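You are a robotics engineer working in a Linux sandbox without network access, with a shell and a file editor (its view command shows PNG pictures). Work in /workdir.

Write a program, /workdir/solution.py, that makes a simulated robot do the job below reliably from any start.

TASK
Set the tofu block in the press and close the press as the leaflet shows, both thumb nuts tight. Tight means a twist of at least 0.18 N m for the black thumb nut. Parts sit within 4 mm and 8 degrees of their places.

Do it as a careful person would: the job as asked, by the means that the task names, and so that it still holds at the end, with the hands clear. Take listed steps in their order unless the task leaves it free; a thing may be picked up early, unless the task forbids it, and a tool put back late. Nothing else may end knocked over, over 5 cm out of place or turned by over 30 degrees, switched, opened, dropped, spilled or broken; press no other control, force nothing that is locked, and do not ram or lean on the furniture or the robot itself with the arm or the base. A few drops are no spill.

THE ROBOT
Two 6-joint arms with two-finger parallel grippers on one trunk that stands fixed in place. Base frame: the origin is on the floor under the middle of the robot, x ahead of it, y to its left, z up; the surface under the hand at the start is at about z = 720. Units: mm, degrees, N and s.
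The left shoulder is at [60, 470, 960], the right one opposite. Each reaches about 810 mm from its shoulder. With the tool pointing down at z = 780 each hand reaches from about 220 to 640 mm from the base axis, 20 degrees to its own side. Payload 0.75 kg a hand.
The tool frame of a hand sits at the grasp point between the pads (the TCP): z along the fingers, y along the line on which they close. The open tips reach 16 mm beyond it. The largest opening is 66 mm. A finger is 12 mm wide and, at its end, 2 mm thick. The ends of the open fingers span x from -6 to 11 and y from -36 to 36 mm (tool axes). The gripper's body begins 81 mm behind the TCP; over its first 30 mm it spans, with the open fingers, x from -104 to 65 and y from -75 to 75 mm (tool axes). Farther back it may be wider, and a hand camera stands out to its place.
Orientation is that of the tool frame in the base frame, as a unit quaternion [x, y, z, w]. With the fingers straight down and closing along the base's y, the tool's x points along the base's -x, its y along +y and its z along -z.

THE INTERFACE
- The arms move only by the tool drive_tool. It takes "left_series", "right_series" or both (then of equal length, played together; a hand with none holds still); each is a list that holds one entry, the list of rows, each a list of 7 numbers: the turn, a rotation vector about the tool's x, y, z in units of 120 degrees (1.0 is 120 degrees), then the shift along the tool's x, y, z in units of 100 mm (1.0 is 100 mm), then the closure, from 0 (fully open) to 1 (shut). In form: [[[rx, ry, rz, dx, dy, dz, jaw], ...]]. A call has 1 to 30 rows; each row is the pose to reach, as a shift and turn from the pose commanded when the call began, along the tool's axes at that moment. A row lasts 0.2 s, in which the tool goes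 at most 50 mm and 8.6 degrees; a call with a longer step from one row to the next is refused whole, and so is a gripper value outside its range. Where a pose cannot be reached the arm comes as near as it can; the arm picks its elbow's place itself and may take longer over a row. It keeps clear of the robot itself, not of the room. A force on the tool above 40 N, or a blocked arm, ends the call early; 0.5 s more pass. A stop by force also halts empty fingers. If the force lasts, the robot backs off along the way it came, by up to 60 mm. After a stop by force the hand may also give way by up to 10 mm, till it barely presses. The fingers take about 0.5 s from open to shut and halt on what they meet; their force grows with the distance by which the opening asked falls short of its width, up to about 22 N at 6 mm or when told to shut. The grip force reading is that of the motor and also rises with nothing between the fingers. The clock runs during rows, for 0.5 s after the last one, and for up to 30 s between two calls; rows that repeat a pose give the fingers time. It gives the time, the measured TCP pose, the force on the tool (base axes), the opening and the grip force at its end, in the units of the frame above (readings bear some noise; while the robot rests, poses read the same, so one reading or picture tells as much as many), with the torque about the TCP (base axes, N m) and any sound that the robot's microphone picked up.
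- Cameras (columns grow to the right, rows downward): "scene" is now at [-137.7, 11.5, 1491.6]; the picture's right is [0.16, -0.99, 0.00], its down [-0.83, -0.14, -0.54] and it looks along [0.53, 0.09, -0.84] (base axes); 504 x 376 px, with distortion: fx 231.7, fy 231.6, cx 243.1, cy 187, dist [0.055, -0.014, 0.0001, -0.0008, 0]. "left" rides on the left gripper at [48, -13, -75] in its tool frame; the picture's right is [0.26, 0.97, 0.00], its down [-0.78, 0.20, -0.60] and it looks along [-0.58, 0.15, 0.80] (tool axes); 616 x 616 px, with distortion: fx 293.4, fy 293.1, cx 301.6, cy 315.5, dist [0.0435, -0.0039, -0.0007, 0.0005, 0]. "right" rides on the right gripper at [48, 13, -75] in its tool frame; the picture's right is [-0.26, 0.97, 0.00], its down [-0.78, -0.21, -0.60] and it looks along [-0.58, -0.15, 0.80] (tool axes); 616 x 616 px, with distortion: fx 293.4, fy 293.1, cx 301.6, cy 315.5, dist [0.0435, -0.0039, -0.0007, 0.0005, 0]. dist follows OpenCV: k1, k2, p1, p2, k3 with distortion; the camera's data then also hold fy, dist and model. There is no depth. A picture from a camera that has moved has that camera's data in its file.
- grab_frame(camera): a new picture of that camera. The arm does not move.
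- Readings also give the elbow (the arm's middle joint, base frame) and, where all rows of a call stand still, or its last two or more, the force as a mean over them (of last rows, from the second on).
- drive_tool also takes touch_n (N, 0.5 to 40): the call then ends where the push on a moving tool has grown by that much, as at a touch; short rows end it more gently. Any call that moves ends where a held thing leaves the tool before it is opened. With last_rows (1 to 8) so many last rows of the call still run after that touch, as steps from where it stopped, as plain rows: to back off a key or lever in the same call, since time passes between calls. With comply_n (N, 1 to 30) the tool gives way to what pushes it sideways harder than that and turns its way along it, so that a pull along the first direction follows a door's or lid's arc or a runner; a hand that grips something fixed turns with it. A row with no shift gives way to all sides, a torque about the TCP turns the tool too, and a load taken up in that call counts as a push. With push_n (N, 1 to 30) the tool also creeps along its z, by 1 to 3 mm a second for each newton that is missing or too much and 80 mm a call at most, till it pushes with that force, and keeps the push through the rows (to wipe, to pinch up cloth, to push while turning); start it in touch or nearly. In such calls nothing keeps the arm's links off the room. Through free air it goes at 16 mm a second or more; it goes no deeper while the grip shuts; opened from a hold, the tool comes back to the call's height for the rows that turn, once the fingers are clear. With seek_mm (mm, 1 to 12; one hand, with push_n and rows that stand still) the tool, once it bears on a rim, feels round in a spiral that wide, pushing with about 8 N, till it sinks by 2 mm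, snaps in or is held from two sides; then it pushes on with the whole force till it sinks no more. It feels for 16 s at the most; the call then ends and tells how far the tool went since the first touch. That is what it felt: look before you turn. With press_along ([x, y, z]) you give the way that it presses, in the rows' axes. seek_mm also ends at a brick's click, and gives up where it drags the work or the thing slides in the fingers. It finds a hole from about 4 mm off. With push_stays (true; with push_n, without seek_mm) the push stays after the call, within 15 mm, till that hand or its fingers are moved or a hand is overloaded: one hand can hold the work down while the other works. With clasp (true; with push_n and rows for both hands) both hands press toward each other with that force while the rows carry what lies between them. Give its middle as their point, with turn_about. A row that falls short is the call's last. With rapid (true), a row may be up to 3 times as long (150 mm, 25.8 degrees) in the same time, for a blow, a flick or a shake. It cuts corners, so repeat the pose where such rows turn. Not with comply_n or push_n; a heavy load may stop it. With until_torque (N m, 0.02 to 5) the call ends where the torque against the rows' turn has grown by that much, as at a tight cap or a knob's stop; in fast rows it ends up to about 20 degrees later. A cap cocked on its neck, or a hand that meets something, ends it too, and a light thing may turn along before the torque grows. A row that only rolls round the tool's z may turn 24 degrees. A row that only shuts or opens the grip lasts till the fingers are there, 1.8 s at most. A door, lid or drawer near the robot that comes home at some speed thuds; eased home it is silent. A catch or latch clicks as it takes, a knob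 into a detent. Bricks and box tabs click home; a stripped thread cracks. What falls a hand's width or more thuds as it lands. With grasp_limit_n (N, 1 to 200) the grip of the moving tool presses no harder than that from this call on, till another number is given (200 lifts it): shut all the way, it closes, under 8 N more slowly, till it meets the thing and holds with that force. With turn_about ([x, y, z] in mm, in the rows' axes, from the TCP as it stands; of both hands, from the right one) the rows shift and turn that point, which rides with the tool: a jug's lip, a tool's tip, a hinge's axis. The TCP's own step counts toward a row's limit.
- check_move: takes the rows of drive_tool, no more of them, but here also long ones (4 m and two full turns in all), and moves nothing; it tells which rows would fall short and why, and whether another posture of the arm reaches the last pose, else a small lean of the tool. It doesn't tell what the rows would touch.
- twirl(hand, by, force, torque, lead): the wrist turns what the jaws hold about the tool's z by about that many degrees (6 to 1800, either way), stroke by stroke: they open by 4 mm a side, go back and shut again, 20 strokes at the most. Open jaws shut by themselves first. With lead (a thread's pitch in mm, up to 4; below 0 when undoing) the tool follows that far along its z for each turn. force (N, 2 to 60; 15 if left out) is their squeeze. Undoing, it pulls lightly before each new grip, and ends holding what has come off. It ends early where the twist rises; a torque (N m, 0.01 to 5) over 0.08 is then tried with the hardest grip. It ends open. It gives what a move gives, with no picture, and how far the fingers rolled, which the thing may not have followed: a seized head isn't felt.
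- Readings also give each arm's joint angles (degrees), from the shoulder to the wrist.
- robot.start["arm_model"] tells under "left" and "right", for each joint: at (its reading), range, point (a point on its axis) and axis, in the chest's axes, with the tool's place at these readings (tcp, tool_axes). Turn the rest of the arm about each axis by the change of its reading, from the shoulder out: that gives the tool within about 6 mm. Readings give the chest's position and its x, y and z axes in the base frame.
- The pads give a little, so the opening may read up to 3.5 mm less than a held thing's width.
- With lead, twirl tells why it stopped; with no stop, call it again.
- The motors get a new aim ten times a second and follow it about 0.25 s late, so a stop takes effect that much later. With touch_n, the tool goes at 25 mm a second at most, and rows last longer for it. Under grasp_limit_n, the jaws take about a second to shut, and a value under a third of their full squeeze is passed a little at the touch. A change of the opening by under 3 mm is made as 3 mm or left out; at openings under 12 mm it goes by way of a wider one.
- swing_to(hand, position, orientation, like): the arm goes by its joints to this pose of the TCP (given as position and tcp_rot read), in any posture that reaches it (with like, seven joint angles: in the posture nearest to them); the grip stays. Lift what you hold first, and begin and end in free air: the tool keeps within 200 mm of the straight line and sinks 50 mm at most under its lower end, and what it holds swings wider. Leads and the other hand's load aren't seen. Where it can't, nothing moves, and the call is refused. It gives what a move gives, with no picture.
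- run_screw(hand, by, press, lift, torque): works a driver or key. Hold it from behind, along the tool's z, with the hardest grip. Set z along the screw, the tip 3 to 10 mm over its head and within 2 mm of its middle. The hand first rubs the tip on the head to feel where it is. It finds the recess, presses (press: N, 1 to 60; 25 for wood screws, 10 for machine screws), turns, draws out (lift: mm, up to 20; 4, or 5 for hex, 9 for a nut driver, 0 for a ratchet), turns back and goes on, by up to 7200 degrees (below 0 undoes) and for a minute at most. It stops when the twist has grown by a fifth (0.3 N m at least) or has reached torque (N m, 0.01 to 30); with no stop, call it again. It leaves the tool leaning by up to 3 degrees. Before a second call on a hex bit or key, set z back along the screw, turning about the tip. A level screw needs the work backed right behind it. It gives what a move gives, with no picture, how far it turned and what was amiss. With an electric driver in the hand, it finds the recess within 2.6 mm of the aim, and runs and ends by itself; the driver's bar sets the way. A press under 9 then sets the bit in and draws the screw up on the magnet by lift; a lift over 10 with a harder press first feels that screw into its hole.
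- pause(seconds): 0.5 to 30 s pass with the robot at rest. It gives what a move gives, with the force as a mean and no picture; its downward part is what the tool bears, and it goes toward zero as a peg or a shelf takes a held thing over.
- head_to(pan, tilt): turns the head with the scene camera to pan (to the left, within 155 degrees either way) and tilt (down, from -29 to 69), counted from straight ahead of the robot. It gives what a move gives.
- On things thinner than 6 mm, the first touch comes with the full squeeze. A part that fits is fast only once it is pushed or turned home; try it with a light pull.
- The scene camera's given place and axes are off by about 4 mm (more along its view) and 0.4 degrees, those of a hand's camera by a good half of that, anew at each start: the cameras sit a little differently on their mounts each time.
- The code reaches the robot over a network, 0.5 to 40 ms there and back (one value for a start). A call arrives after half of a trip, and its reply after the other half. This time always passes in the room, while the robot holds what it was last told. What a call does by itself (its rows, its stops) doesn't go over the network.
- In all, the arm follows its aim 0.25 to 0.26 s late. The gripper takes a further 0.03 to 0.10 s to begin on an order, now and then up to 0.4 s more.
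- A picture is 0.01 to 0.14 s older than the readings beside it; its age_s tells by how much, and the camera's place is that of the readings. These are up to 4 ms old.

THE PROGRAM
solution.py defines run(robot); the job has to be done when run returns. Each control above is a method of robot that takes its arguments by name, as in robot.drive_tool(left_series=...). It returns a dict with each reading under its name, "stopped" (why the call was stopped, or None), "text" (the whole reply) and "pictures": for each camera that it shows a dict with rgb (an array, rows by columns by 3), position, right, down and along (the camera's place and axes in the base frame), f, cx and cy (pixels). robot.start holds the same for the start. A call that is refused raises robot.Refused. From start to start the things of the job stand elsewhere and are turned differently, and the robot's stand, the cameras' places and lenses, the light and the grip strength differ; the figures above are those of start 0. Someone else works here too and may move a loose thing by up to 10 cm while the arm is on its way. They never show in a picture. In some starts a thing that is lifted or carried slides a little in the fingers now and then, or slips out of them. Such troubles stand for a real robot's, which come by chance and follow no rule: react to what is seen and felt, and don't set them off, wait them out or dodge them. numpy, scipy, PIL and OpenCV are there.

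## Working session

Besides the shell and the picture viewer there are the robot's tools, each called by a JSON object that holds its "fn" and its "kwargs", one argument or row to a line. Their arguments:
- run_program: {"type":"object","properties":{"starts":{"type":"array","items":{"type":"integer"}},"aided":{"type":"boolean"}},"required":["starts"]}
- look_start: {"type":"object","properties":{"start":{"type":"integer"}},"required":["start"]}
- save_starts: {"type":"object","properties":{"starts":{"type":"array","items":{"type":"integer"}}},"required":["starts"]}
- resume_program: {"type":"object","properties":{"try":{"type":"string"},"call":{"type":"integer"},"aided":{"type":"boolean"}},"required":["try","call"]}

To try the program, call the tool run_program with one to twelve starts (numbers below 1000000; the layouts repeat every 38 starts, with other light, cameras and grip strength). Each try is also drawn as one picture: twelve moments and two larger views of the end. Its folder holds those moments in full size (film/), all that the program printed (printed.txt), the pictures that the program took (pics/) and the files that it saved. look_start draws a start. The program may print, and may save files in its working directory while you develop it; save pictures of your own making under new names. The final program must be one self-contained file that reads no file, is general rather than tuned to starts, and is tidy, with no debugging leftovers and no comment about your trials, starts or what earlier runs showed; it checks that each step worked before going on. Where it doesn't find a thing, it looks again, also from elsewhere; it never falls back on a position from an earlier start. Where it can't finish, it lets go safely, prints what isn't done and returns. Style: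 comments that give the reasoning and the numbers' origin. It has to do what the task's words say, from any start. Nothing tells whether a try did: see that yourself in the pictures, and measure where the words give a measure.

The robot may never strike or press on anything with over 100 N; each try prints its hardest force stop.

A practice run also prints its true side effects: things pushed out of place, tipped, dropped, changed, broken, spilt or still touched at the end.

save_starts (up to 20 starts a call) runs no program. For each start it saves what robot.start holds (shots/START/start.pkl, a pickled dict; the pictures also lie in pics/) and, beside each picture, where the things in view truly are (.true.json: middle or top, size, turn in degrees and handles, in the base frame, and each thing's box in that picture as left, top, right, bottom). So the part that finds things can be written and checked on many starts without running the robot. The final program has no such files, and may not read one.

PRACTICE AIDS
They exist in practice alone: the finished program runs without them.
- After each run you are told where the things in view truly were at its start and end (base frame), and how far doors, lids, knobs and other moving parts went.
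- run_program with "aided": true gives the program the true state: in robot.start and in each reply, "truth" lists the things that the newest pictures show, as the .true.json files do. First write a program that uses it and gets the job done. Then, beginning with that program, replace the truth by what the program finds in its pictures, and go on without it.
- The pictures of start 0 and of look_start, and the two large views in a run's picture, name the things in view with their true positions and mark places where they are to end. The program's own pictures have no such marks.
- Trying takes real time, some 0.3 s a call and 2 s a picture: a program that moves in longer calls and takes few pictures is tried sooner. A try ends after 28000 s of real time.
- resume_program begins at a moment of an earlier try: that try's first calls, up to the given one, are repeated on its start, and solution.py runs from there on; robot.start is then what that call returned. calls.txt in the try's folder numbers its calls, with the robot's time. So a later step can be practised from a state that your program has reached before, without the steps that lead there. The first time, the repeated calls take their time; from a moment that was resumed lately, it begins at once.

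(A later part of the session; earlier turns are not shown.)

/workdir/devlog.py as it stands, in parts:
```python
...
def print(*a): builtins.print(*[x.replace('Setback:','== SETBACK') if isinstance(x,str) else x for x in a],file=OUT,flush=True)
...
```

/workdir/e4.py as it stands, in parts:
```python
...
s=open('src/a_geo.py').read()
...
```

{"fn": "run_program", "kwargs": {
  "starts": [114,115,117,118,119,120,121,122,124,125,127,128]
}}

```text
start 114: the program ran to its end; ended at 889 s after 503 calls; force stops 0; side effects: none; picture: runs/044_start114/film.png
truly, at the start (base frame, mm): press basket middle [526.0, 248.0, 752.0], turned 97.0 degrees; tofu block middle [319.0, 313.0, 747.0], turned 51.0 degrees; pressing plate middle [298.0, 106.0, 743.0], turned -117.0 degrees; cross bar middle [437.0, -205.0, 745.0], turned -90.0 degrees; white collar middle [387.0, -370.0, 725.0], turned -101.0 degrees; white collar middle [361.0, -273.0, 734.0], turned 171.0 degrees; black thumb nut middle [309.0, -34.0, 740.0], turned -139.0 degrees; black thumb nut middle [294.0, -255.0, 740.0], turned -162.0 degrees; grey prep board middle [407.0, 20.0, 729.0], turned -90.0 degrees; tofu press base middle [487.0, 20.0, 782.0], turned -90.0 degrees; tofu press leaflet middle [745.0, -13.0, 853.0], turned -96.0 degrees
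truly, at the end (base frame, mm): press basket middle [434.0, 32.0, 760.0], turned 88.0 degrees; tofu block middle [433.0, 34.0, 759.0], turned -91.0 degrees; pressing plate middle [434.0, 33.0, 791.0], turned 89.0 degrees; cross bar middle [433.0, 32.0, 811.0], turned 89.0 degrees; white collar middle [432.0, -43.0, 822.0], turned -129.0 degrees; white collar middle [435.0, 107.0, 821.0], turned 19.0 degrees; black thumb nut middle [436.0, 108.0, 838.0], turned 128.0 degrees; black thumb nut middle [433.0, -44.0, 839.0], turned 7.0 degrees; black sign middle [268.0, -565.0, 762.0], turned -90.0 degrees; red pusher middle [342.0, 590.0, 763.0], turned -90.0 degrees; sign foot middle [267.0, -565.0, 731.0], turned -90.0 degrees; toothpick cup middle [267.0, -670.0, 755.0], turned 90.0 degrees; green napkin middle [471.0, -605.0, 738.0], its own corners [[543.0, -727.0, 721.0], [516.0, -637.0, 721.0], [410.0, -557.0, 722.0], [541.0, -621.0, 721.0]], 21% lying open; black wiper cage middle [362.0, 700.0, 750.0], turned -90.0 degrees; cone strainer middle [497.0, 690.0, 756.0], turned -90.0 degrees
The press is closed. The nuts were tightened to 0.35 and 0.41 N m.

start 115: the program ran to its end; ended at 1025 s after 561 calls; force stops 0; side effects: none; picture: runs/044_start115/film.png
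truly, at the start (base frame, mm): press basket middle [459.0, 257.0, 752.0], turned -56.0 degrees; tofu block middle [293.0, 238.0, 747.0], turned -109.0 degrees; pressing plate middle [358.0, 57.0, 743.0], turned -71.0 degrees; cross bar middle [437.0, -205.0, 745.0], turned -90.0 degrees; white collar middle [251.0, -188.0, 734.0], turned -118.0 degrees; white collar middle [362.0, -65.0, 734.0], turned -70.0 degrees; black thumb nut middle [248.0, -290.0, 740.0], turned -14.0 degrees; black thumb nut middle [359.0, -286.0, 740.0], turned -53.0 degrees; grey prep board middle [407.0, 20.0, 729.0], turned -90.0 degrees; tofu press base middle [487.0, 20.0, 782.0], turned -90.0 degrees; tofu press leaflet middle [721.0, -41.0, 853.0], turned -92.0 degrees
truly, at the end (base frame, mm): press basket middle [402.0, 59.0, 760.0], turned -95.0 degrees; tofu block middle [401.0, 59.0, 759.0], turned 85.0 degrees; pressing plate middle [402.0, 58.0, 791.0], turned 85.0 degrees; cross bar middle [401.0, 60.0, 811.0], turned 84.0 degrees; white collar middle [393.0, -15.0, 822.0], turned -75.0 degrees; white collar middle [407.0, 135.0, 821.0], turned -120.0 degrees; black thumb nut middle [394.0, -16.0, 839.0], turned 179.0 degrees; black thumb nut middle [408.0, 136.0, 838.0], turned -22.0 degrees; black sign middle [268.0, -565.0, 762.0], turned -90.0 degrees; red pusher middle [342.0, 590.0, 763.0], turned -90.0 degrees; sign foot middle [267.0, -565.0, 731.0], turned -90.0 degrees; toothpick cup middle [267.0, -670.0, 755.0], turned 90.0 degrees; green napkin middle [471.0, -605.0, 738.0], its own corners [[544.0, -727.0, 721.0], [516.0, -637.0, 721.0], [410.0, -557.0, 722.0], [541.0, -621.0, 721.0]], 21% lying open; black wiper cage middle [362.0, 700.0, 750.0], turned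 -90.0 degrees; cone strainer middle [497.0, 690.0, 756.0], turned -90.0 degrees
The press is closed. The nuts were tightened to 0.41 and 0.39 N m.

start 117: the program ran to its end; ended at 1033 s after 570 calls; force stops 0; side effects: none; picture: runs/044_start117/film.png
truly, at the start (base frame, mm): press basket middle [602.0, 281.0, 752.0], turned -18.0 degrees; tofu block middle [440.0, 300.0, 747.0], turned 81.0 degrees; pressing plate middle [451.0, 8.0, 743.0], turned -159.0 degrees; cross bar middle [537.0, -205.0, 745.0], turned -90.0 degrees; white collar middle [358.0, 44.0, 734.0], turned 98.0 degrees; white collar middle [575.0, -385.0, 725.0], turned 38.0 degrees; black thumb nut middle [448.0, -146.0, 740.0], turned 29.0 degrees; black thumb nut middle [372.0, -266.0, 740.0], turned 5.0 degrees; grey prep board middle [507.0, 20.0, 729.0], turned -90.0 degrees; red pusher middle [442.0, 590.0, 763.0], turned -90.0 degrees; tofu press base middle [587.0, 20.0, 782.0], turned -90.0 degrees
truly, at the end (base frame, mm): press basket middle [444.0, 25.0, 760.0], turned -91.0 degrees; tofu block middle [445.0, 26.0, 759.0], turned 89.0 degrees; pressing plate middle [444.0, 24.0, 791.0], turned -91.0 degrees; cross bar middle [444.0, 23.0, 811.0], turned -91.0 degrees; white collar middle [446.0, 99.0, 821.0], turned -77.0 degrees; white collar middle [442.0, -52.0, 822.0], turned 24.0 degrees; black thumb nut middle [447.0, 100.0, 838.0], turned -115.0 degrees; black thumb nut middle [443.0, -52.0, 839.0], turned -176.0 degrees; black sign middle [368.0, -565.0, 762.0], turned -90.0 degrees; sign foot middle [367.0, -565.0, 731.0], turned -90.0 degrees; red pusher middle [442.0, 590.0, 763.0], turned -90.0 degrees; toothpick cup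 middle [367.0, -670.0, 755.0], turned 90.0 degrees; black wiper cage middle [462.0, 700.0, 750.0], turned -90.0 degrees; green napkin middle [571.0, -605.0, 738.0], its own corners [[643.0, -727.0, 721.0], [616.0, -637.0, 721.0], [510.0, -557.0, 722.0], [641.0, -621.0, 721.0]], 21% lying open
The press is closed. The nuts were tightened to 0.37 and 0.36 N m.

start 118: the program ran to its end; ended at 1259 s after 672 calls; force stops 0; side effects: none; picture: runs/044_start118/film.png
truly, at the start (base frame, mm): press basket middle [525.0, 265.0, 752.0], turned -14.0 degrees; tofu block middle [322.0, 280.0, 747.0], turned -90.0 degrees; pressing plate middle [298.0, 176.0, 743.0], turned 0.0 degrees; cross bar middle [437.0, -155.0, 745.0], turned -90.0 degrees; white collar middle [274.0, -69.0, 734.0], turned 20.0 degrees; white collar middle [382.0, 77.0, 734.0], turned 64.0 degrees; black thumb nut middle [380.0, -77.0, 740.0], turned 143.0 degrees; black thumb nut middle [537.0, -73.0, 740.0], turned -35.0 degrees; grey prep board middle [407.0, 70.0, 729.0], turned -90.0 degrees; tofu press base middle [487.0, 70.0, 782.0], turned -90.0 degrees; tofu press leaflet middle [722.0, -6.0, 853.0], turned -84.0 degrees; red pusher middle [342.0, 640.0, 763.0], turned -90.0 degrees
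truly, at the end (base frame, mm): press basket middle [431.0, 51.0, 760.0], turned -91.0 degrees; tofu block middle [429.0, 52.0, 759.0], turned -91.0 degrees; pressing plate middle [430.0, 51.0, 791.0], turned -91.0 degrees; cross bar middle [431.0, 50.0, 811.0], turned -91.0 degrees; white collar middle [429.0, -25.0, 822.0], turned -70.0 degrees; white collar middle [432.0, 127.0, 821.0], turned -32.0 degrees; black thumb nut middle [430.0, -25.0, 839.0], turned -68.0 degrees; black thumb nut middle [432.0, 127.0, 838.0], turned 168.0 degrees; black sign middle [268.0, -515.0, 762.0], turned -90.0 degrees; sign foot middle [267.0, -515.0, 731.0], turned -90.0 degrees; toothpick cup middle [267.0, -620.0, 755.0], turned 90.0 degrees; red pusher middle [342.0, 640.0, 763.0], turned -90.0 degrees; green napkin middle [471.0, -555.0, 738.0], its own corners [[543.0, -677.0, 721.0], [516.0, -587.0, 721.0], [410.0, -507.0, 722.0], [541.0, -571.0, 721.0]], 21% lying open; black wiper cage middle [362.0, 750.0, 750.0], turned -90.0 degrees; cone strainer middle [497.0, 740.0, 756.0], turned -90.0 degrees
Setback: the collar does not go home.
Setback: the nut is not as it was.
Setback: the nut is not as it was.
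Setback: the collar is not as it was.
Setback: the right arm was stopped in row 5 (right hand): the held thing left the tool; the commanded pose is now the measured one.
Setback: the nut is not where it was.
The press is closed. The nuts were tightened to 0.43 and 0.38 N m.

start 119: the program ran to its end; ended at 995 s after 563 calls; force stops 0; side effects: none; picture: runs/044_start119/film.png
truly, at the start (base frame, mm): press basket middle [512.0, 295.0, 752.0], turned -89.0 degrees; tofu block middle [405.0, 289.0, 747.0], turned 87.0 degrees; pressing plate middle [621.0, 198.0, 743.0], turned -68.0 degrees; cross bar middle [537.0, -205.0, 745.0], turned -90.0 degrees; white collar middle [356.0, -197.0, 734.0], turned -151.0 degrees; white collar middle [389.0, 43.0, 734.0], turned 86.0 degrees; black thumb nut middle [353.0, -317.0, 740.0], turned 12.0 degrees; black thumb nut middle [488.0, -123.0, 740.0], turned -100.0 degrees; grey prep board middle [507.0, 20.0, 729.0], turned -90.0 degrees; tofu press base middle [587.0, 20.0, 782.0], turned -90.0 degrees
truly, at the end (base frame, mm): press basket middle [440.0, 24.0, 760.0], turned 87.0 degrees; tofu block middle [440.0, 23.0, 759.0], turned -93.0 degrees; pressing plate middle [440.0, 23.0, 791.0], turned -92.0 degrees; cross bar middle [439.0, 23.0, 811.0], turned 87.0 degrees; white collar middle [436.0, -51.0, 822.0], turned -171.0 degrees; white collar middle [442.0, 100.0, 822.0], turned -58.0 degrees; black thumb nut middle [436.0, -51.0, 839.0], turned 161.0 degrees; black thumb nut middle [443.0, 100.0, 838.0], turned 134.0 degrees; black sign middle [368.0, -565.0, 762.0], turned -90.0 degrees; sign foot middle [367.0, -565.0, 731.0], turned -90.0 degrees; red pusher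 middle [442.0, 590.0, 763.0], turned -90.0 degrees; toothpick cup middle [367.0, -670.0, 755.0], turned 90.0 degrees; black wiper cage middle [462.0, 700.0, 750.0], turned -90.0 degrees; green napkin middle [571.0, -605.0, 738.0], its own corners [[643.0, -727.0, 721.0], [616.0, -637.0, 721.0], [510.0, -557.0, 722.0], [641.0, -621.0, 721.0]], 21% lying open
Setback: the left arm was stopped in row 20 (left hand): the held thing left the tool; the commanded pose is now the measured one.
The press is closed. The nuts were tightened to 0.34 and 0.43 N m.

start 120: the program ran to its end; ended at 817 s after 486 calls; force stops 0; side effects: none; picture: runs/044_start120/film.png
truly, at the start (base frame, mm): press basket middle [484.0, 286.0, 752.0], turned -99.0 degrees; tofu block middle [326.0, 327.0, 747.0], turned -128.0 degrees; pressing plate middle [304.0, 128.0, 743.0], turned 12.0 degrees; cross bar middle [437.0, -205.0, 745.0], turned -90.0 degrees; white collar middle [257.0, 229.0, 734.0], turned -140.0 degrees; white collar middle [346.0, -50.0, 734.0], turned -163.0 degrees; black thumb nut middle [497.0, -193.0, 740.0], turned -163.0 degrees; black thumb nut middle [355.0, -365.0, 731.0], turned 165.0 degrees; grey prep board middle [407.0, 20.0, 729.0], turned -90.0 degrees; tofu press base middle [487.0, 20.0, 782.0], turned -90.0 degrees; red pusher middle [342.0, 590.0, 763.0], turned -90.0 degrees; tofu press leaflet middle [738.0, 23.0, 853.0], turned -83.0 degrees
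truly, at the end (base frame, mm): press basket middle [438.0, 31.0, 760.0], turned 90.0 degrees; tofu block middle [437.0, 32.0, 759.0], turned 90.0 degrees; pressing plate middle [437.0, 32.0, 791.0], turned -90.0 degrees; cross bar middle [439.0, 31.0, 813.0], turned 89.0 degrees; white collar middle [439.0, 106.0, 828.0], turned 38.0 degrees; white collar middle [439.0, -45.0, 819.0], turned -39.0 degrees; black thumb nut middle [438.0, 107.0, 845.0], turned -16.0 degrees; black thumb nut middle [439.0, -45.0, 836.0], turned 157.0 degrees; black sign middle [268.0, -565.0, 762.0], turned -90.0 degrees; red pusher middle [342.0, 590.0, 763.0], turned -90.0 degrees; sign foot middle [267.0, -565.0, 731.0], turned -90.0 degrees; toothpick cup middle [267.0, -670.0, 755.0], turned 90.0 degrees; green napkin middle [471.0, -605.0, 738.0], its own corners [[543.0, -727.0, 721.0], [516.0, -637.0, 721.0], [410.0, -557.0, 722.0], [541.0, -621.0, 721.0]], 21% lying open; black wiper cage middle [362.0, 700.0, 750.0], turned -90.0 degrees; cone strainer middle [497.0, 690.0, 756.0], turned -90.0 degrees
Setback: the collar is not as it was.
Not done: a nut seems to have jammed high on its post.

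start 121: the program ran to its end; ended at 981 s after 561 calls; force stops 0; side effects: none; picture: runs/044_start121/film.png
truly, at the start (base frame, mm): press basket middle [505.0, 188.0, 752.0], turned -175.0 degrees; tofu block middle [281.0, 240.0, 747.0], turned 58.0 degrees; pressing plate middle [419.0, 324.0, 743.0], turned 72.0 degrees; cross bar middle [437.0, -205.0, 745.0], turned -90.0 degrees; white collar middle [379.0, -53.0, 734.0], turned 65.0 degrees; white collar middle [485.0, -163.0, 734.0], turned -22.0 degrees; black thumb nut middle [268.0, -193.0, 740.0], turned 162.0 degrees; black thumb nut middle [367.0, -358.0, 731.0], turned 88.0 degrees; grey prep board middle [407.0, 20.0, 729.0], turned -90.0 degrees; tofu press base middle [487.0, 20.0, 782.0], turned -90.0 degrees; tofu press leaflet middle [706.0, 34.0, 853.0], turned -86.0 degrees; red pusher middle [342.0, 590.0, 763.0], turned -90.0 degrees
truly, at the end (base frame, mm): press basket middle [441.0, 29.0, 760.0], turned 89.0 degrees; tofu block middle [441.0, 29.0, 759.0], turned 89.0 degrees; pressing plate middle [440.0, 30.0, 791.0], turned 89.0 degrees; cross bar middle [441.0, 29.0, 811.0], turned 89.0 degrees; white collar middle [442.0, 104.0, 822.0], turned 43.0 degrees; white collar middle [439.0, -47.0, 822.0], turned -40.0 degrees; black thumb nut middle [442.0, 105.0, 838.0], turned 137.0 degrees; black thumb nut middle [440.0, -47.0, 839.0], turned -141.0 degrees; black sign middle [268.0, -565.0, 762.0], turned -90.0 degrees; red pusher middle [342.0, 590.0, 763.0], turned -90.0 degrees; sign foot middle [267.0, -565.0, 731.0], turned -90.0 degrees; toothpick cup middle [267.0, -670.0, 755.0], turned 90.0 degrees; green napkin middle [471.0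, -605.0, 738.0], its own corners [[544.0, -727.0, 721.0], [516.0, -637.0, 721.0], [410.0, -557.0, 722.0], [541.0, -621.0, 721.0]], 21% lying open; black wiper cage middle [362.0, 700.0, 750.0], turned -90.0 degrees; cone strainer middle [497.0, 690.0, 756.0], turned -90.0 degrees
Setback: the left arm was stopped in row 5 (left hand): the held thing left the tool; the commanded pose is now the measured one.
The press is closed. The nuts were tightened to 0.35 and 0.42 N m.

start 122: the program ran to its end; ended at 1036 s after 589 calls; force stops 0; side effects: none; picture: runs/044_start122/film.png
truly, at the start (base frame, mm): press basket middle [584.0, 305.0, 752.0], turned 59.0 degrees; tofu block middle [428.0, 157.0, 747.0], turned -132.0 degrees; pressing plate middle [465.0, -31.0, 743.0], turned 110.0 degrees; cross bar middle [537.0, -205.0, 745.0], turned -90.0 degrees; white collar middle [353.0, -44.0, 734.0], turned -134.0 degrees; white collar middle [398.0, -181.0, 734.0], turned -77.0 degrees; black thumb nut middle [363.0, -132.0, 740.0], turned -79.0 degrees; black thumb nut middle [618.0, -226.0, 740.0], turned 54.0 degrees; grey prep board middle [507.0, 20.0, 729.0], turned -90.0 degrees; tofu press base middle [587.0, 20.0, 782.0], turned -90.0 degrees
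truly, at the end (base frame, mm): press basket middle [448.0, 28.0, 760.0], turned 91.0 degrees; tofu block middle [448.0, 27.0, 759.0], turned -89.0 degrees; pressing plate middle [448.0, 27.0, 791.0], turned -90.0 degrees; cross bar middle [447.0, 28.0, 811.0], turned -89.0 degrees; white collar middle [446.0, 104.0, 822.0], turned -71.0 degrees; white collar middle [448.0, -48.0, 822.0], turned -86.0 degrees; black thumb nut middle [447.0, 105.0, 838.0], turned -154.0 degrees; black thumb nut middle [448.0, -47.0, 839.0], turned 12.0 degrees; black sign middle [368.0, -565.0, 762.0], turned -90.0 degrees; sign foot middle [367.0, -565.0, 731.0], turned -90.0 degrees; red pusher middle [442.0, 590.0, 763.0], turned -90.0 degrees; toothpick cup middle [367.0, -670.0, 755.0], turned 90.0 degrees; black wiper cage middle [462.0, 700.0, 750.0], turned -90.0 degrees; green napkin middle [571.0, -605.0, 738.0], its own corners [[643.0, -727.0, 721.0], [616.0, -637.0, 721.0], [510.0, -557.0, 722.0], [641.0, -621.0, 721.0]], 21% lying open
The press is closed. The nuts were tightened to 0.44 and 0.39 N m.

start 124: the program ran to its end; ended at 958 s after 552 calls; force stops 0; side effects: none; picture: runs/044_start124/film.png
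truly, at the start (base frame, mm): press basket middle [548.0, 248.0, 752.0], turned -101.0 degrees; tofu block middle [349.0, 290.0, 747.0], turned -36.0 degrees; pressing plate middle [332.0, 108.0, 743.0], turned 47.0 degrees; cross bar middle [487.0, -205.0, 745.0], turned -90.0 degrees; white collar middle [404.0, -52.0, 734.0], turned 126.0 degrees; white collar middle [537.0, -127.0, 734.0], turned 17.0 degrees; black thumb nut middle [319.0, -84.0, 740.0], turned -4.0 degrees; black thumb nut middle [323.0, -194.0, 740.0], turned -120.0 degrees; grey prep board middle [457.0, 20.0, 729.0], turned -90.0 degrees; tofu press base middle [537.0, 20.0, 782.0], turned -90.0 degrees
truly, at the end (base frame, mm): press basket middle [443.0, 28.0, 760.0], turned -89.0 degrees; tofu block middle [444.0, 28.0, 759.0], turned 90.0 degrees; pressing plate middle [443.0, 28.0, 791.0], turned 90.0 degrees; cross bar middle [442.0, 28.0, 811.0], turned 90.0 degrees; white collar middle [441.0, -49.0, 822.0], turned -174.0 degrees; white collar middle [441.0, 103.0, 821.0], turned 7.0 degrees; black thumb nut middle [441.0, 103.0, 838.0], turned -115.0 degrees; black thumb nut middle [443.0, -49.0, 839.0], turned 68.0 degrees; black sign middle [318.0, -565.0, 762.0], turned -90.0 degrees; sign foot middle [317.0, -565.0, 731.0], turned -90.0 degrees; red pusher middle [392.0, 590.0, 763.0], turned -90.0 degrees; toothpick cup middle [317.0, -670.0, 755.0], turned 90.0 degrees; black wiper cage middle [412.0, 700.0, 750.0], turned -90.0 degrees; green napkin middle [521.0, -605.0, 738.0], its own corners [[593.0, -727.0, 721.0], [566.0, -637.0, 721.0], [460.0, -557.0, 722.0], [591.0, -621.0, 721.0]], 21% lying open; cone strainer middle [547.0, 690.0, 756.0], turned -90.0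 degrees
The press is closed. The nuts were tightened to 0.41 and 0.49 N m.

start 125: the program ran to its end; ended at 986 s after 550 calls; force stops 0; side effects: none; picture: runs/044_start125/film.png
truly, at the start (base frame, mm): press basket middle [487.0, 230.0, 752.0], turned -90.0 degrees; tofu block middle [576.0, 238.0, 747.0], turned -101.0 degrees; pressing plate middle [364.0, 194.0, 743.0], turned 108.0 degrees; cross bar middle [487.0, -205.0, 745.0], turned -90.0 degrees; white collar middle [287.0, -105.0, 731.0], turned -74.0 degrees; white collar middle [406.0, -195.0, 734.0], turned 57.0 degrees; black thumb nut middle [437.0, -27.0, 740.0], turned 71.0 degrees; black thumb nut middle [390.0, 43.0, 740.0], turned 103.0 degrees; grey prep board middle [457.0, 20.0, 729.0], turned -90.0 degrees; tofu press base middle [537.0, 20.0, 782.0], turned -90.0 degrees; red pusher middle [392.0, 590.0, 763.0], turned -90.0 degrees
truly, at the end (base frame, mm): press basket middle [437.0, 34.0, 760.0], turned -90.0 degrees; tofu block middle [437.0, 34.0, 759.0], turned -90.0 degrees; pressing plate middle [437.0, 34.0, 791.0], turned -90.0 degrees; cross bar middle [438.0, 33.0, 811.0], turned 91.0 degrees; white collar middle [438.0, -42.0, 822.0], turned 46.0 degrees; black thumb nut middle [437.0, -42.0, 838.0], turned 11.0 degrees; black thumb nut middle [435.0, 110.0, 839.0], turned 56.0 degrees; black sign middle [318.0, -565.0, 762.0], turned -90.0 degrees; red pusher middle [392.0, 590.0, 763.0], turned -90.0 degrees; sign foot middle [317.0, -565.0, 731.0], turned -90.0 degrees; toothpick cup middle [317.0, -670.0, 755.0], turned 90.0 degrees; black wiper cage middle [412.0, 700.0, 750.0], turned -90.0 degrees; green napkin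 middle [521.0, -605.0, 738.0], its own corners [[593.0, -727.0, 721.0], [566.0, -637.0, 721.0], [460.0, -557.0, 722.0], [591.0, -621.0, 721.0]], 21% lying open; cone strainer middle [547.0, 690.0, 756.0], turned -90.0 degrees
Setback: the nut is not as it was.
The press is closed. The nuts were tightened to 0.40 and 0.42 N m.

start 127: the program ran to its end; ended at 964 s after 532 calls; force stops 0; side effects: none; picture: runs/044_start127/film.png
truly, at the start (base frame, mm): press basket middle [476.0, 349.0, 752.0], turned -61.0 degrees; tofu block middle [300.0, 356.0, 747.0], turned -132.0 degrees; pressing plate middle [279.0, 170.0, 743.0], turned 81.0 degrees; cross bar middle [387.0, -105.0, 745.0], turned -90.0 degrees; white collar middle [335.0, -120.0, 734.0], turned 60.0 degrees; white collar middle [273.0, -180.0, 734.0], turned 148.0 degrees; black thumb nut middle [335.0, -59.0, 740.0], turned 128.0 degrees; black thumb nut middle [474.0, -96.0, 740.0], turned 26.0 degrees; grey prep board middle [357.0, 120.0, 729.0], turned -90.0 degrees; tofu press base middle [437.0, 120.0, 782.0], turned -90.0 degrees; tofu press leaflet middle [693.0, 127.0, 853.0], turned -83.0 degrees; red pusher middle [292.0, 690.0, 763.0], turned -90.0 degrees
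truly, at the end (base frame, mm): press basket middle [442.0, 117.0, 760.0], turned -91.0 degrees; tofu block middle [442.0, 118.0, 759.0], turned 89.0 degrees; pressing plate middle [443.0, 117.0, 791.0], turned 89.0 degrees; cross bar middle [442.0, 117.0, 811.0], turned -91.0 degrees; white collar middle [443.0, 193.0, 822.0], turned 62.0 degrees; white collar middle [440.0, 41.0, 822.0], turned 81.0 degrees; black thumb nut middle [442.0, 193.0, 839.0], turned 178.0 degrees; black thumb nut middle [439.0, 41.0, 838.0], turned -150.0 degrees; black sign middle [218.0, -465.0, 762.0], turned -90.0 degrees; sign foot middle [217.0, -465.0, 731.0], turned -90.0 degrees; toothpick cup middle [217.0, -570.0, 755.0], turned 90.0 degrees; green napkin middle [421.0, -505.0, 738.0], its own corners [[493.0, -627.0, 721.0], [466.0, -537.0, 721.0], [360.0, -457.0, 722.0], [491.0, -521.0, 721.0]], 21% lying open; red pusher middle [292.0, 690.0, 763.0], turned -90.0 degrees; grey prep board middle [358.0, 119.0, 729.0], turned -90.0 degrees; tofu press base middle [441.0, 117.0, 782.0], turned -91.0 degrees; black wiper cage middle [312.0, 800.0, 750.0], turned -90.0 degrees
The press is closed. The nuts were tightened to 0.42 and 0.38 N m.

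start 128: the program ran to its end; ended at 878 s after 521 calls; force stops 0; side effects: none; picture: runs/044_start128/film.png
truly, at the start (base frame, mm): press basket middle [453.0, 253.0, 752.0], turned -19.0 degrees; tofu block middle [304.0, 284.0, 747.0], turned 168.0 degrees; pressing plate middle [293.0, 176.0, 743.0], turned 55.0 degrees; cross bar middle [437.0, -205.0, 745.0], turned -90.0 degrees; white collar middle [276.0, -130.0, 734.0], turned 150.0 degrees; white collar middle [512.0, -261.0, 734.0], turned -94.0 degrees; black thumb nut middle [385.0, 35.0, 740.0], turned -178.0 degrees; black thumb nut middle [341.0, -288.0, 740.0], turned -172.0 degrees; grey prep board middle [407.0, 20.0, 729.0], turned -90.0 degrees; tofu press base middle [487.0, 20.0, 782.0], turned -90.0 degrees; red pusher middle [342.0, 590.0, 763.0], turned -90.0 degrees; tofu press leaflet middle [728.0, 28.0, 853.0], turned -100.0 degrees
truly, at the end (base frame, mm): press basket middle [448.0, 27.0, 760.0], turned 87.0 degrees; tofu block middle [448.0, 25.0, 759.0], turned -93.0 degrees; pressing plate middle [448.0, 26.0, 791.0], turned 87.0 degrees; cross bar middle [447.0, 27.0, 811.0], turned 86.0 degrees; white collar middle [451.0, 104.0, 821.0], turned -38.0 degrees; white collar middle [442.0, -48.0, 822.0], turned -115.0 degrees; black thumb nut middle [451.0, 104.0, 838.0], turned 116.0 degrees; black thumb nut middle [444.0, -48.0, 839.0], turned 22.0 degrees; black sign middle [268.0, -565.0, 762.0], turned -90.0 degrees; red pusher middle [342.0, 590.0, 763.0], turned -90.0 degrees; sign foot middle [267.0, -565.0, 731.0], turned -90.0 degrees; toothpick cup middle [267.0, -670.0, 755.0], turned 90.0 degrees; green napkin middle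 [471.0, -605.0, 738.0], its own corners [[543.0, -727.0, 721.0], [516.0, -637.0, 721.0], [410.0, -557.0, 722.0], [541.0, -621.0, 721.0]], 21% lying open; black wiper cage middle [362.0, 700.0, 750.0], turned -90.0 degrees; cone strainer middle [497.0, 690.0, 756.0], turned -90.0 degrees
The press is closed. The nuts were tightened to 0.36 and 0.43 N m.
```

```bash
cd /workdir; cmp solution.py final_a.py && echo same; cat runs/044_start120/printed.txt; ls runs/044_start120/pics/*.png | xargs -n1 basename | tail -62 | tr '\n' ' ' | sed 's/.png//g; s/_left/l/g; s/_right/r/g'; echo; sed -n 285,486p runs/044_start120/calls.txt | tr '\n' ';' | sed 's/ s drive_tool/d/g; s/ s grab_frame/G/g'
```

```text
same
Setback: the collar is not as it was.
Not done: a nut seems to have jammed high on its post.
215r 218l 222l 230l 233l 238l 240l 242l 244l 246l 248l 250l 255l 258r 261r 265r 268r 270r 272r 274r 276r 278r 280r 286r 289r 291r 295r 297r 299r 302r 304r 306r 308r 312r 317l 320l 324l 326l 328l 330l 332l 334l 337l 342l 347r 357r 366r 376r 384r 394r 403r 412r 420r 429r 440r 452r 457l 475l 491l 506l 521l 532l 
285 500.5d;286 500.5G;287 503.2d;288 503.2G;289 506.1d;290 506.1G;291 509.9d;292 509.9G;293 512.1d;294 512.1G;295 514.8d;296 514.8G;297 517.9d;298 518.9d;299 520.0d;300 522.1d;301 522.1G;302 525.4d;303 528.1d;304 531.8d;305 532.9d;306 533.0G;307 536.0d;308 539.3d;309 540.5d;310 541.6d;311 545.0d;312 545.9d;313 547.1d;314 549.3d;315 549.3G;316 553.5d;317 555.2d;318 556.3d;319 557.4d;320 560.8d;321 561.8d;322 562.9d;323 565.0d;324 565.0G;325 568.9d;326 570.8d;327 572.4d;328 573.5d;329 576.8d;330 577.8d;331 578.9d;332 581.0d;333 581.0G;334 584.8d;335 585.9d;336 587.0d;337 590.4d;338 591.4d;339 592.5d;340 594.6d;341 594.6G;342 598.3d;343 600.2d;344 601.8d;345 603.0d;346 606.3d;347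 607.2d;348 608.3d;349 610.5d;350 610.5G;351 614.0d;352 616.1d;353 617.7d;354 618.8d;355 622.2d;356 623.1d;357 624.2d;358 626.3d;359 626.3G;360 629.8d;361 631.0d;362 632.1d;363 635.4d;364 636.3d;365 637.5d;366 639.6d;367 639.6G;368 643.4d;369 645.0d;370 646.2d;371 649.5d;372 650.4d;373 651.5d;374 653.7d;375 653.7G;376 657.5d;377 659.2d;378 660.4d;379 661.5d;380 664.8d;381 665.7d;382 666.9d;383 669.2d;384 669.2G;385 673.0d;386 674.7d;387 675.9d;388 677.0d;389 677.9d;390 678.6 s swing_to;391 679.5d;392 680.6d;393 682.6d;394 682.6G;395 686.4d;396 687.5d;397 688.6d;398 689.9d;399 691.5d;400 693.0d;401 694.7d;402 696.2d;403 697.1d;404 698.3d;405 699.2d;406 699.2G;407 702.1d;408 705.6d;409 708.8d;410 709.7d;411 709.7G;412 712.7d;413 716.3d;414 717.4d;415 718.5d;416 719.8d;417 721.5d;418 723.1d;419 724.6d;420 726.1d;421 727.6d;422 729.2d;423 730.7d;424 732.2d;425 733.1d;426 734.2d;427 735.6d;428 735.6G;429 738.3d;430 740.3d;431 741.4d;432 742.5d;433 743.8d;434 745.4d;435 746.9d;436 748.4d;437 749.9d;438 751.5d;439 753.0d;440 753.9d;441 755.0d;442 756.1d;443 756.2G;444 758.6d;445 760.6d;446 762.2d;447 763.3d;448 764.6d;449 766.2d;450 767.7d;451 769.2d;452 770.8d;453 772.3d;454 773.8d;455 774.7d;456 775.9d;457 776.6d;458 776.6G;459 779.5d;460 780.6d;461 781.7d;462 783.0d;463 784.6d;464 786.1d;465 787.6d;466 789.1d;467 790.7d;468 792.2d;469 793.1d;470 794.2d;471 795.2d;472 795.2G;473 797.6d;474 799.5d;475 801.4d;476 803.0d;477 804.2d;478 805.5d;479 807.0d;480 808.0d;481 809.1d;482 810.0d;483 810.0G;484 813.2d;485 816.1d;486 817.3d;
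```

View /workdir/runs/044_start120/film.png

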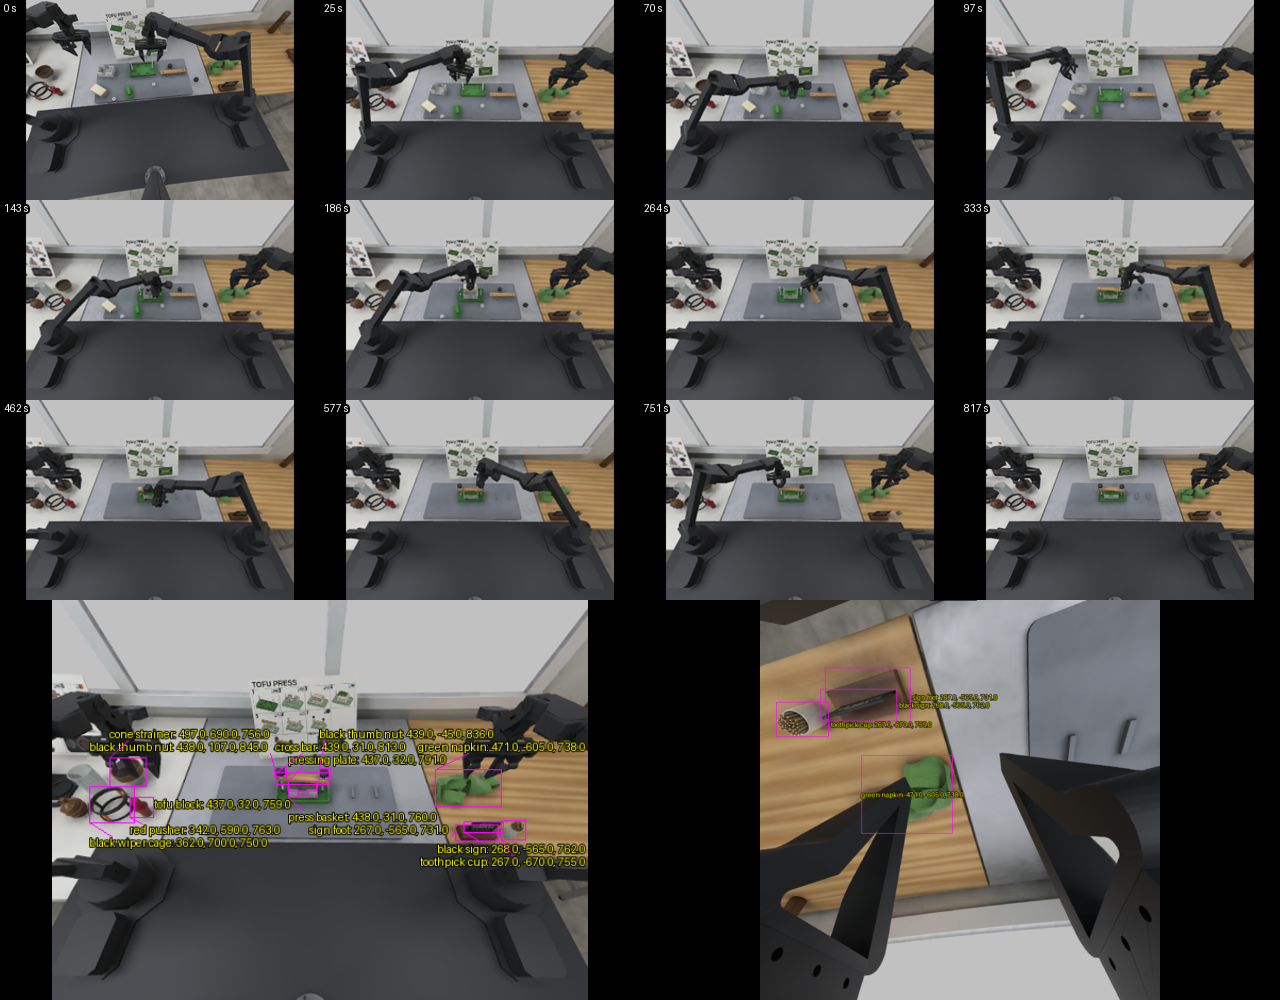

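```bash
cd /workdir; python3 - <<'EOF'
import cv2,numpy as np,glob
names='278 280 286 347 357 366 376 384 394 403 412 420 429 440 452 457 475 532'.split()
ims=[]
for n in names:
    f=glob.glob('runs/044_start120/pics/%s_*.png'%n)[0]
    im=cv2.rotate(cv2.imread(f),cv2.ROTATE_180)[170:616,85:531]
    im=cv2.resize(im,(320,320),interpolation=cv2.INTER_AREA)
    cv2.putText(im,n,(5,25),0,0.8,(0,255,255),2); ims.append(im)
cv2.imwrite('v/a.png',np.vstack([np.hstack(ims[k:k+6]) for k in range(0,18,6)]))
EOF
ls runs/044_start120/pics/*.png | xargs -n1 basename | head -24 | tr '\n' ' '; grep -A22 "^== screw.*False" runs/041_start104/out.txt | cut -c1-150; for f in runs/03[78]*/out.txt runs/041*/out.txt; do python3 - "$f" <<'EOF'
import sys,re
t=open(sys.argv[1]).read(); s=t.split('== screw')[1]
print(sys.argv[1][5:-8],[float(re.findall(r'-?\d+\.\d*',l)[2]) for l in s.split('\n') if l.startswith('   nut')])
EOF
done
```

```text
000_left.png 000_right.png 000_scene.png 004_scene.png 007_left.png 008_left.png 011_left.png 014_left.png 016_left.png 019_left.png 023_right.png 024_right.png 026_right.png 029_right.png 031_right.png 034_right.png 038_left.png 042_left.png 053_left.png 059_left.png 062_left.png 067_left.png 070_left.png 072_left.png == screw -1 97.7 False
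  pic141 [397] r z899 base0.99 boar0.80 bar0.96 plat0.96 bask0.93 nut0.87
   nut [-75.8   0.2 103.6  -0.2  -0.3 159.6] [444.2  35.6  90.3]
   sink [1.27 0.15] 0.9
   sink [ 0.35 -2.69] 0.3
  pic142 [407] r z853 base0.98 boar0.75 bar0.69 plat0.82 bask0.93 nut0.88 coll1.00
   nut [ -75.7    0.2  102.6    0.1    0.2 -140.2] [443.7  35.8  90.3]
  pic143 [415] r z850 base0.98 boar0.71 bar0.89 plat0.58! bask0.93 nut0.89 coll1.00
   nut [-75.7   0.2 101.7   0.2   0.1 -80.4] [443.9  34.5  90.6]
  pic144 [423] r z850 base0.98 boar0.74 bar0.86 bask0.94 nut0.88
   nut [-75.7   0.1 100.7   0.2   0.  -20.5] [444.   34.5  90.6]
   sink [0.72 0.91] 1.3
  pic145 [432] r z852 base0.98 boar0.76 bar0.77 plat0.91 bask0.94 nut0.90
   nut [-75.7   0.1  99.6   0.2  -0.1  39.6] [444.   34.7  90.6]
  pic146 [440] r z849 base0.98 boar0.74 bar0.97 bask0.91 nut0.88
   nut [-75.7   0.1  98.6   0.2  -0.1  99.1] [444.2  34.8  90.7]
   sink [ 1.46 -1.26] 1.6
   sink [0.6  0.85] 0.8
  pic147 [450] r z850 base0.98 boar0.73 bar0.98 bask0.91 nut0.88
   nut [ -75.8    0.2   97.7   -0.3    0.3 -162.8] [444.3  34.9  90.7]
-- call 451 t 837.3
== screw 1 98.6 True
  pic148 [455] l z901 base0.99 boar0.82 bar1.00 plat0.68 bask0.91 nut0.91
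037_start40 [103.7, 102.7, 101.6, 100.5, 99.4, 98.5, 97.8]
037_start47 [103.8, 102.7, 101.6, 100.4, 99.5, 98.5, 97.8]
037_start50 [104.2, 103.1, 102.0, 101.0, 99.9, 98.8, 97.9]
037_start54 [103.7, 102.6, 101.5, 100.4, 99.5, 98.4, 97.8]
037_start56 [104.1, 102.9, 101.9, 100.8, 99.8, 98.7, 98.1, 97.7]
037_start59 [104.1, 102.7, 101.7, 100.5, 99.4, 98.5, 97.6]
037_start61 [104.2, 102.8, 101.7, 100.6, 99.6, 98.7, 98.0]
037_start62 [104.0, 102.8, 101.6, 100.6, 99.5, 98.6, 98.0]
038_start63 [104.1, 102.8, 101.6, 100.6, 99.5, 98.5, 97.8]
038_start65 [104.2, 103.0, 101.9, 100.8, 99.7, 98.9, 97.6]
038_start66 [104.1, 105.4, 102.6, 101.1, 99.9, 98.7, 97.8]
038_start67 [103.9, 102.8, 102.0, 100.9, 99.8, 98.8, 97.6]
038_start68 [104.0, 102.7, 101.7, 100.7, 99.7, 98.7, 97.9]
038_start69 [104.1, 103.1, 102.1, 101.1, 100.0, 98.9, 97.9]
038_start70 [104.1, 102.8, 101.8, 100.7, 99.6, 98.7, 97.7]
038_start72 [104.0, 102.9, 101.7, 100.6, 99.4, 98.5, 97.9]
038_start73 [103.7, 102.9, 101.9, 100.7, 99.7, 98.6, 97.9]
038_start74 [104.1, 103.0, 101.9, 100.9, 99.8, 98.8, 97.9]
038_start75 [103.8, 102.6, 101.4, 100.5, 99.4, 98.4, 97.7]
041_start101 [103.8, 102.8, 101.6, 100.6, 99.6, 98.5, 97.9]
041_start104 [103.6, 102.6, 101.7, 100.7, 99.6, 98.6, 97.7]xargs: basename: terminated by signal 13
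```

View /workdir/v/a.png

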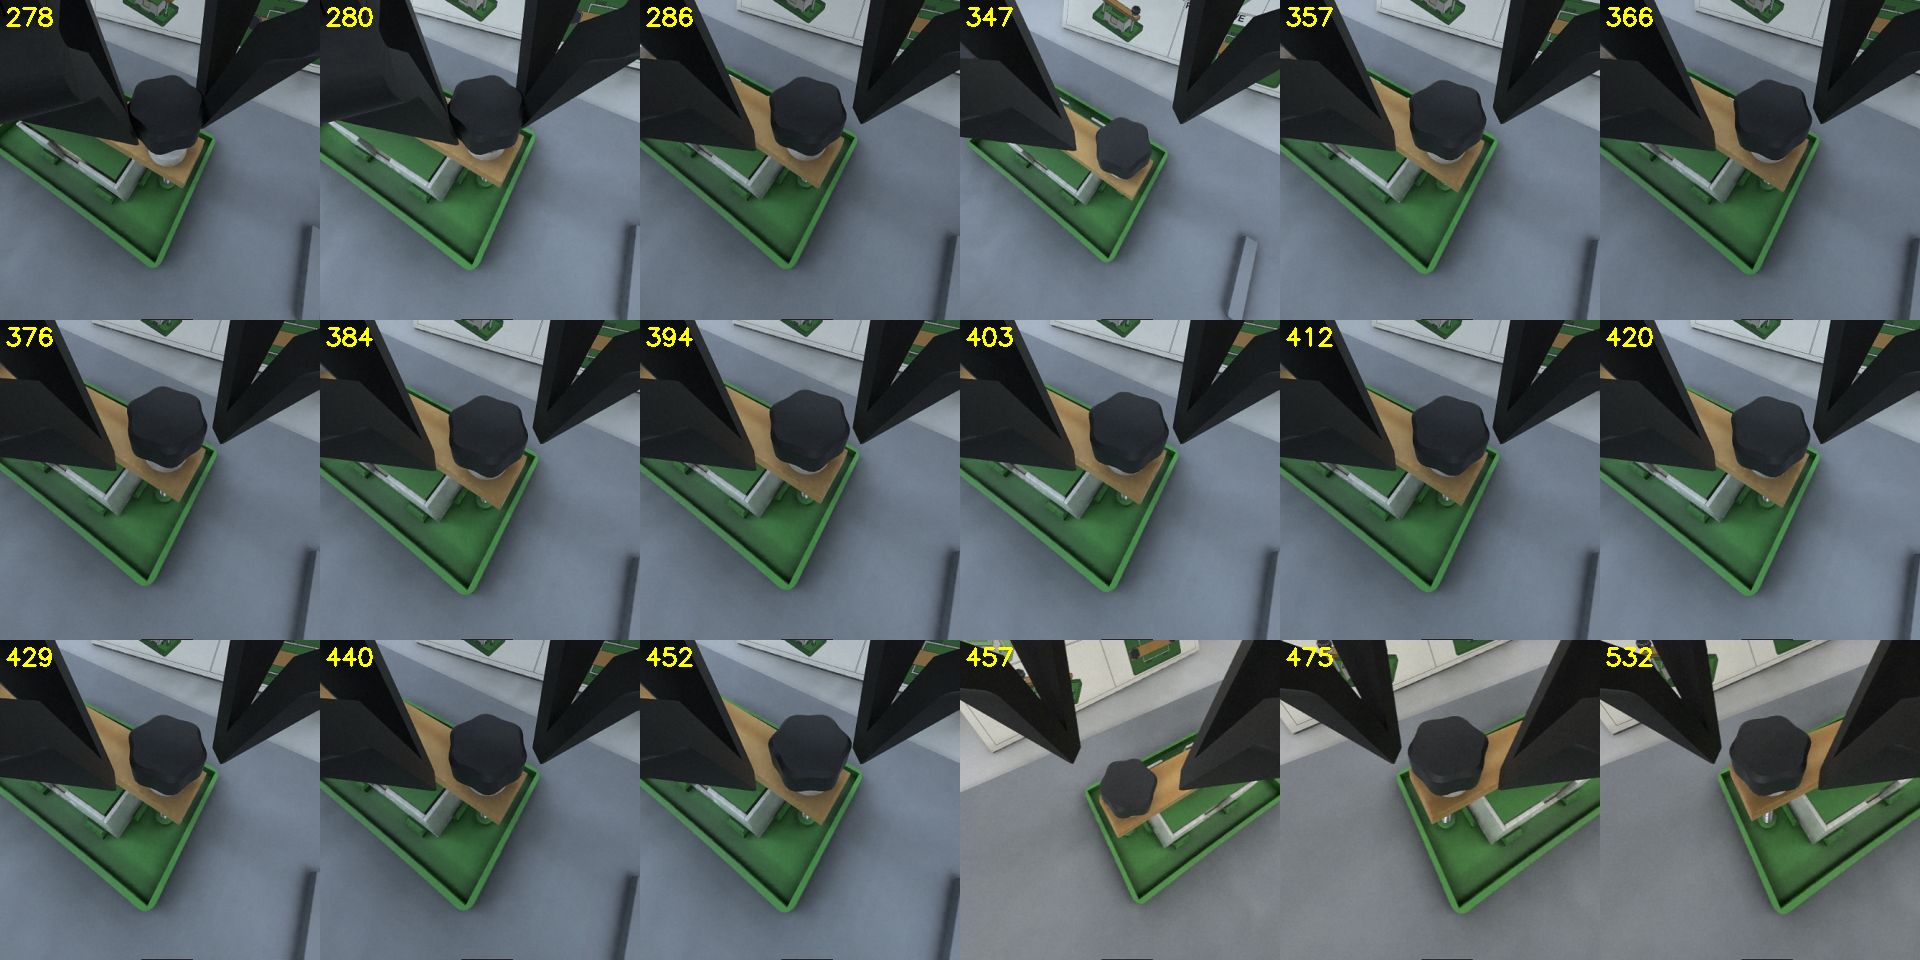

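{"fn": "save_starts", "kwargs": {
  "starts": [120,118]
}}

```text
shots/120: start.pkl, pics/000_scene.true.json, pics/000_right.true.json, pics/000_left.true.json
shots/118: start.pkl, pics/000_scene.true.json, pics/000_right.true.json, pics/000_left.true.json
```

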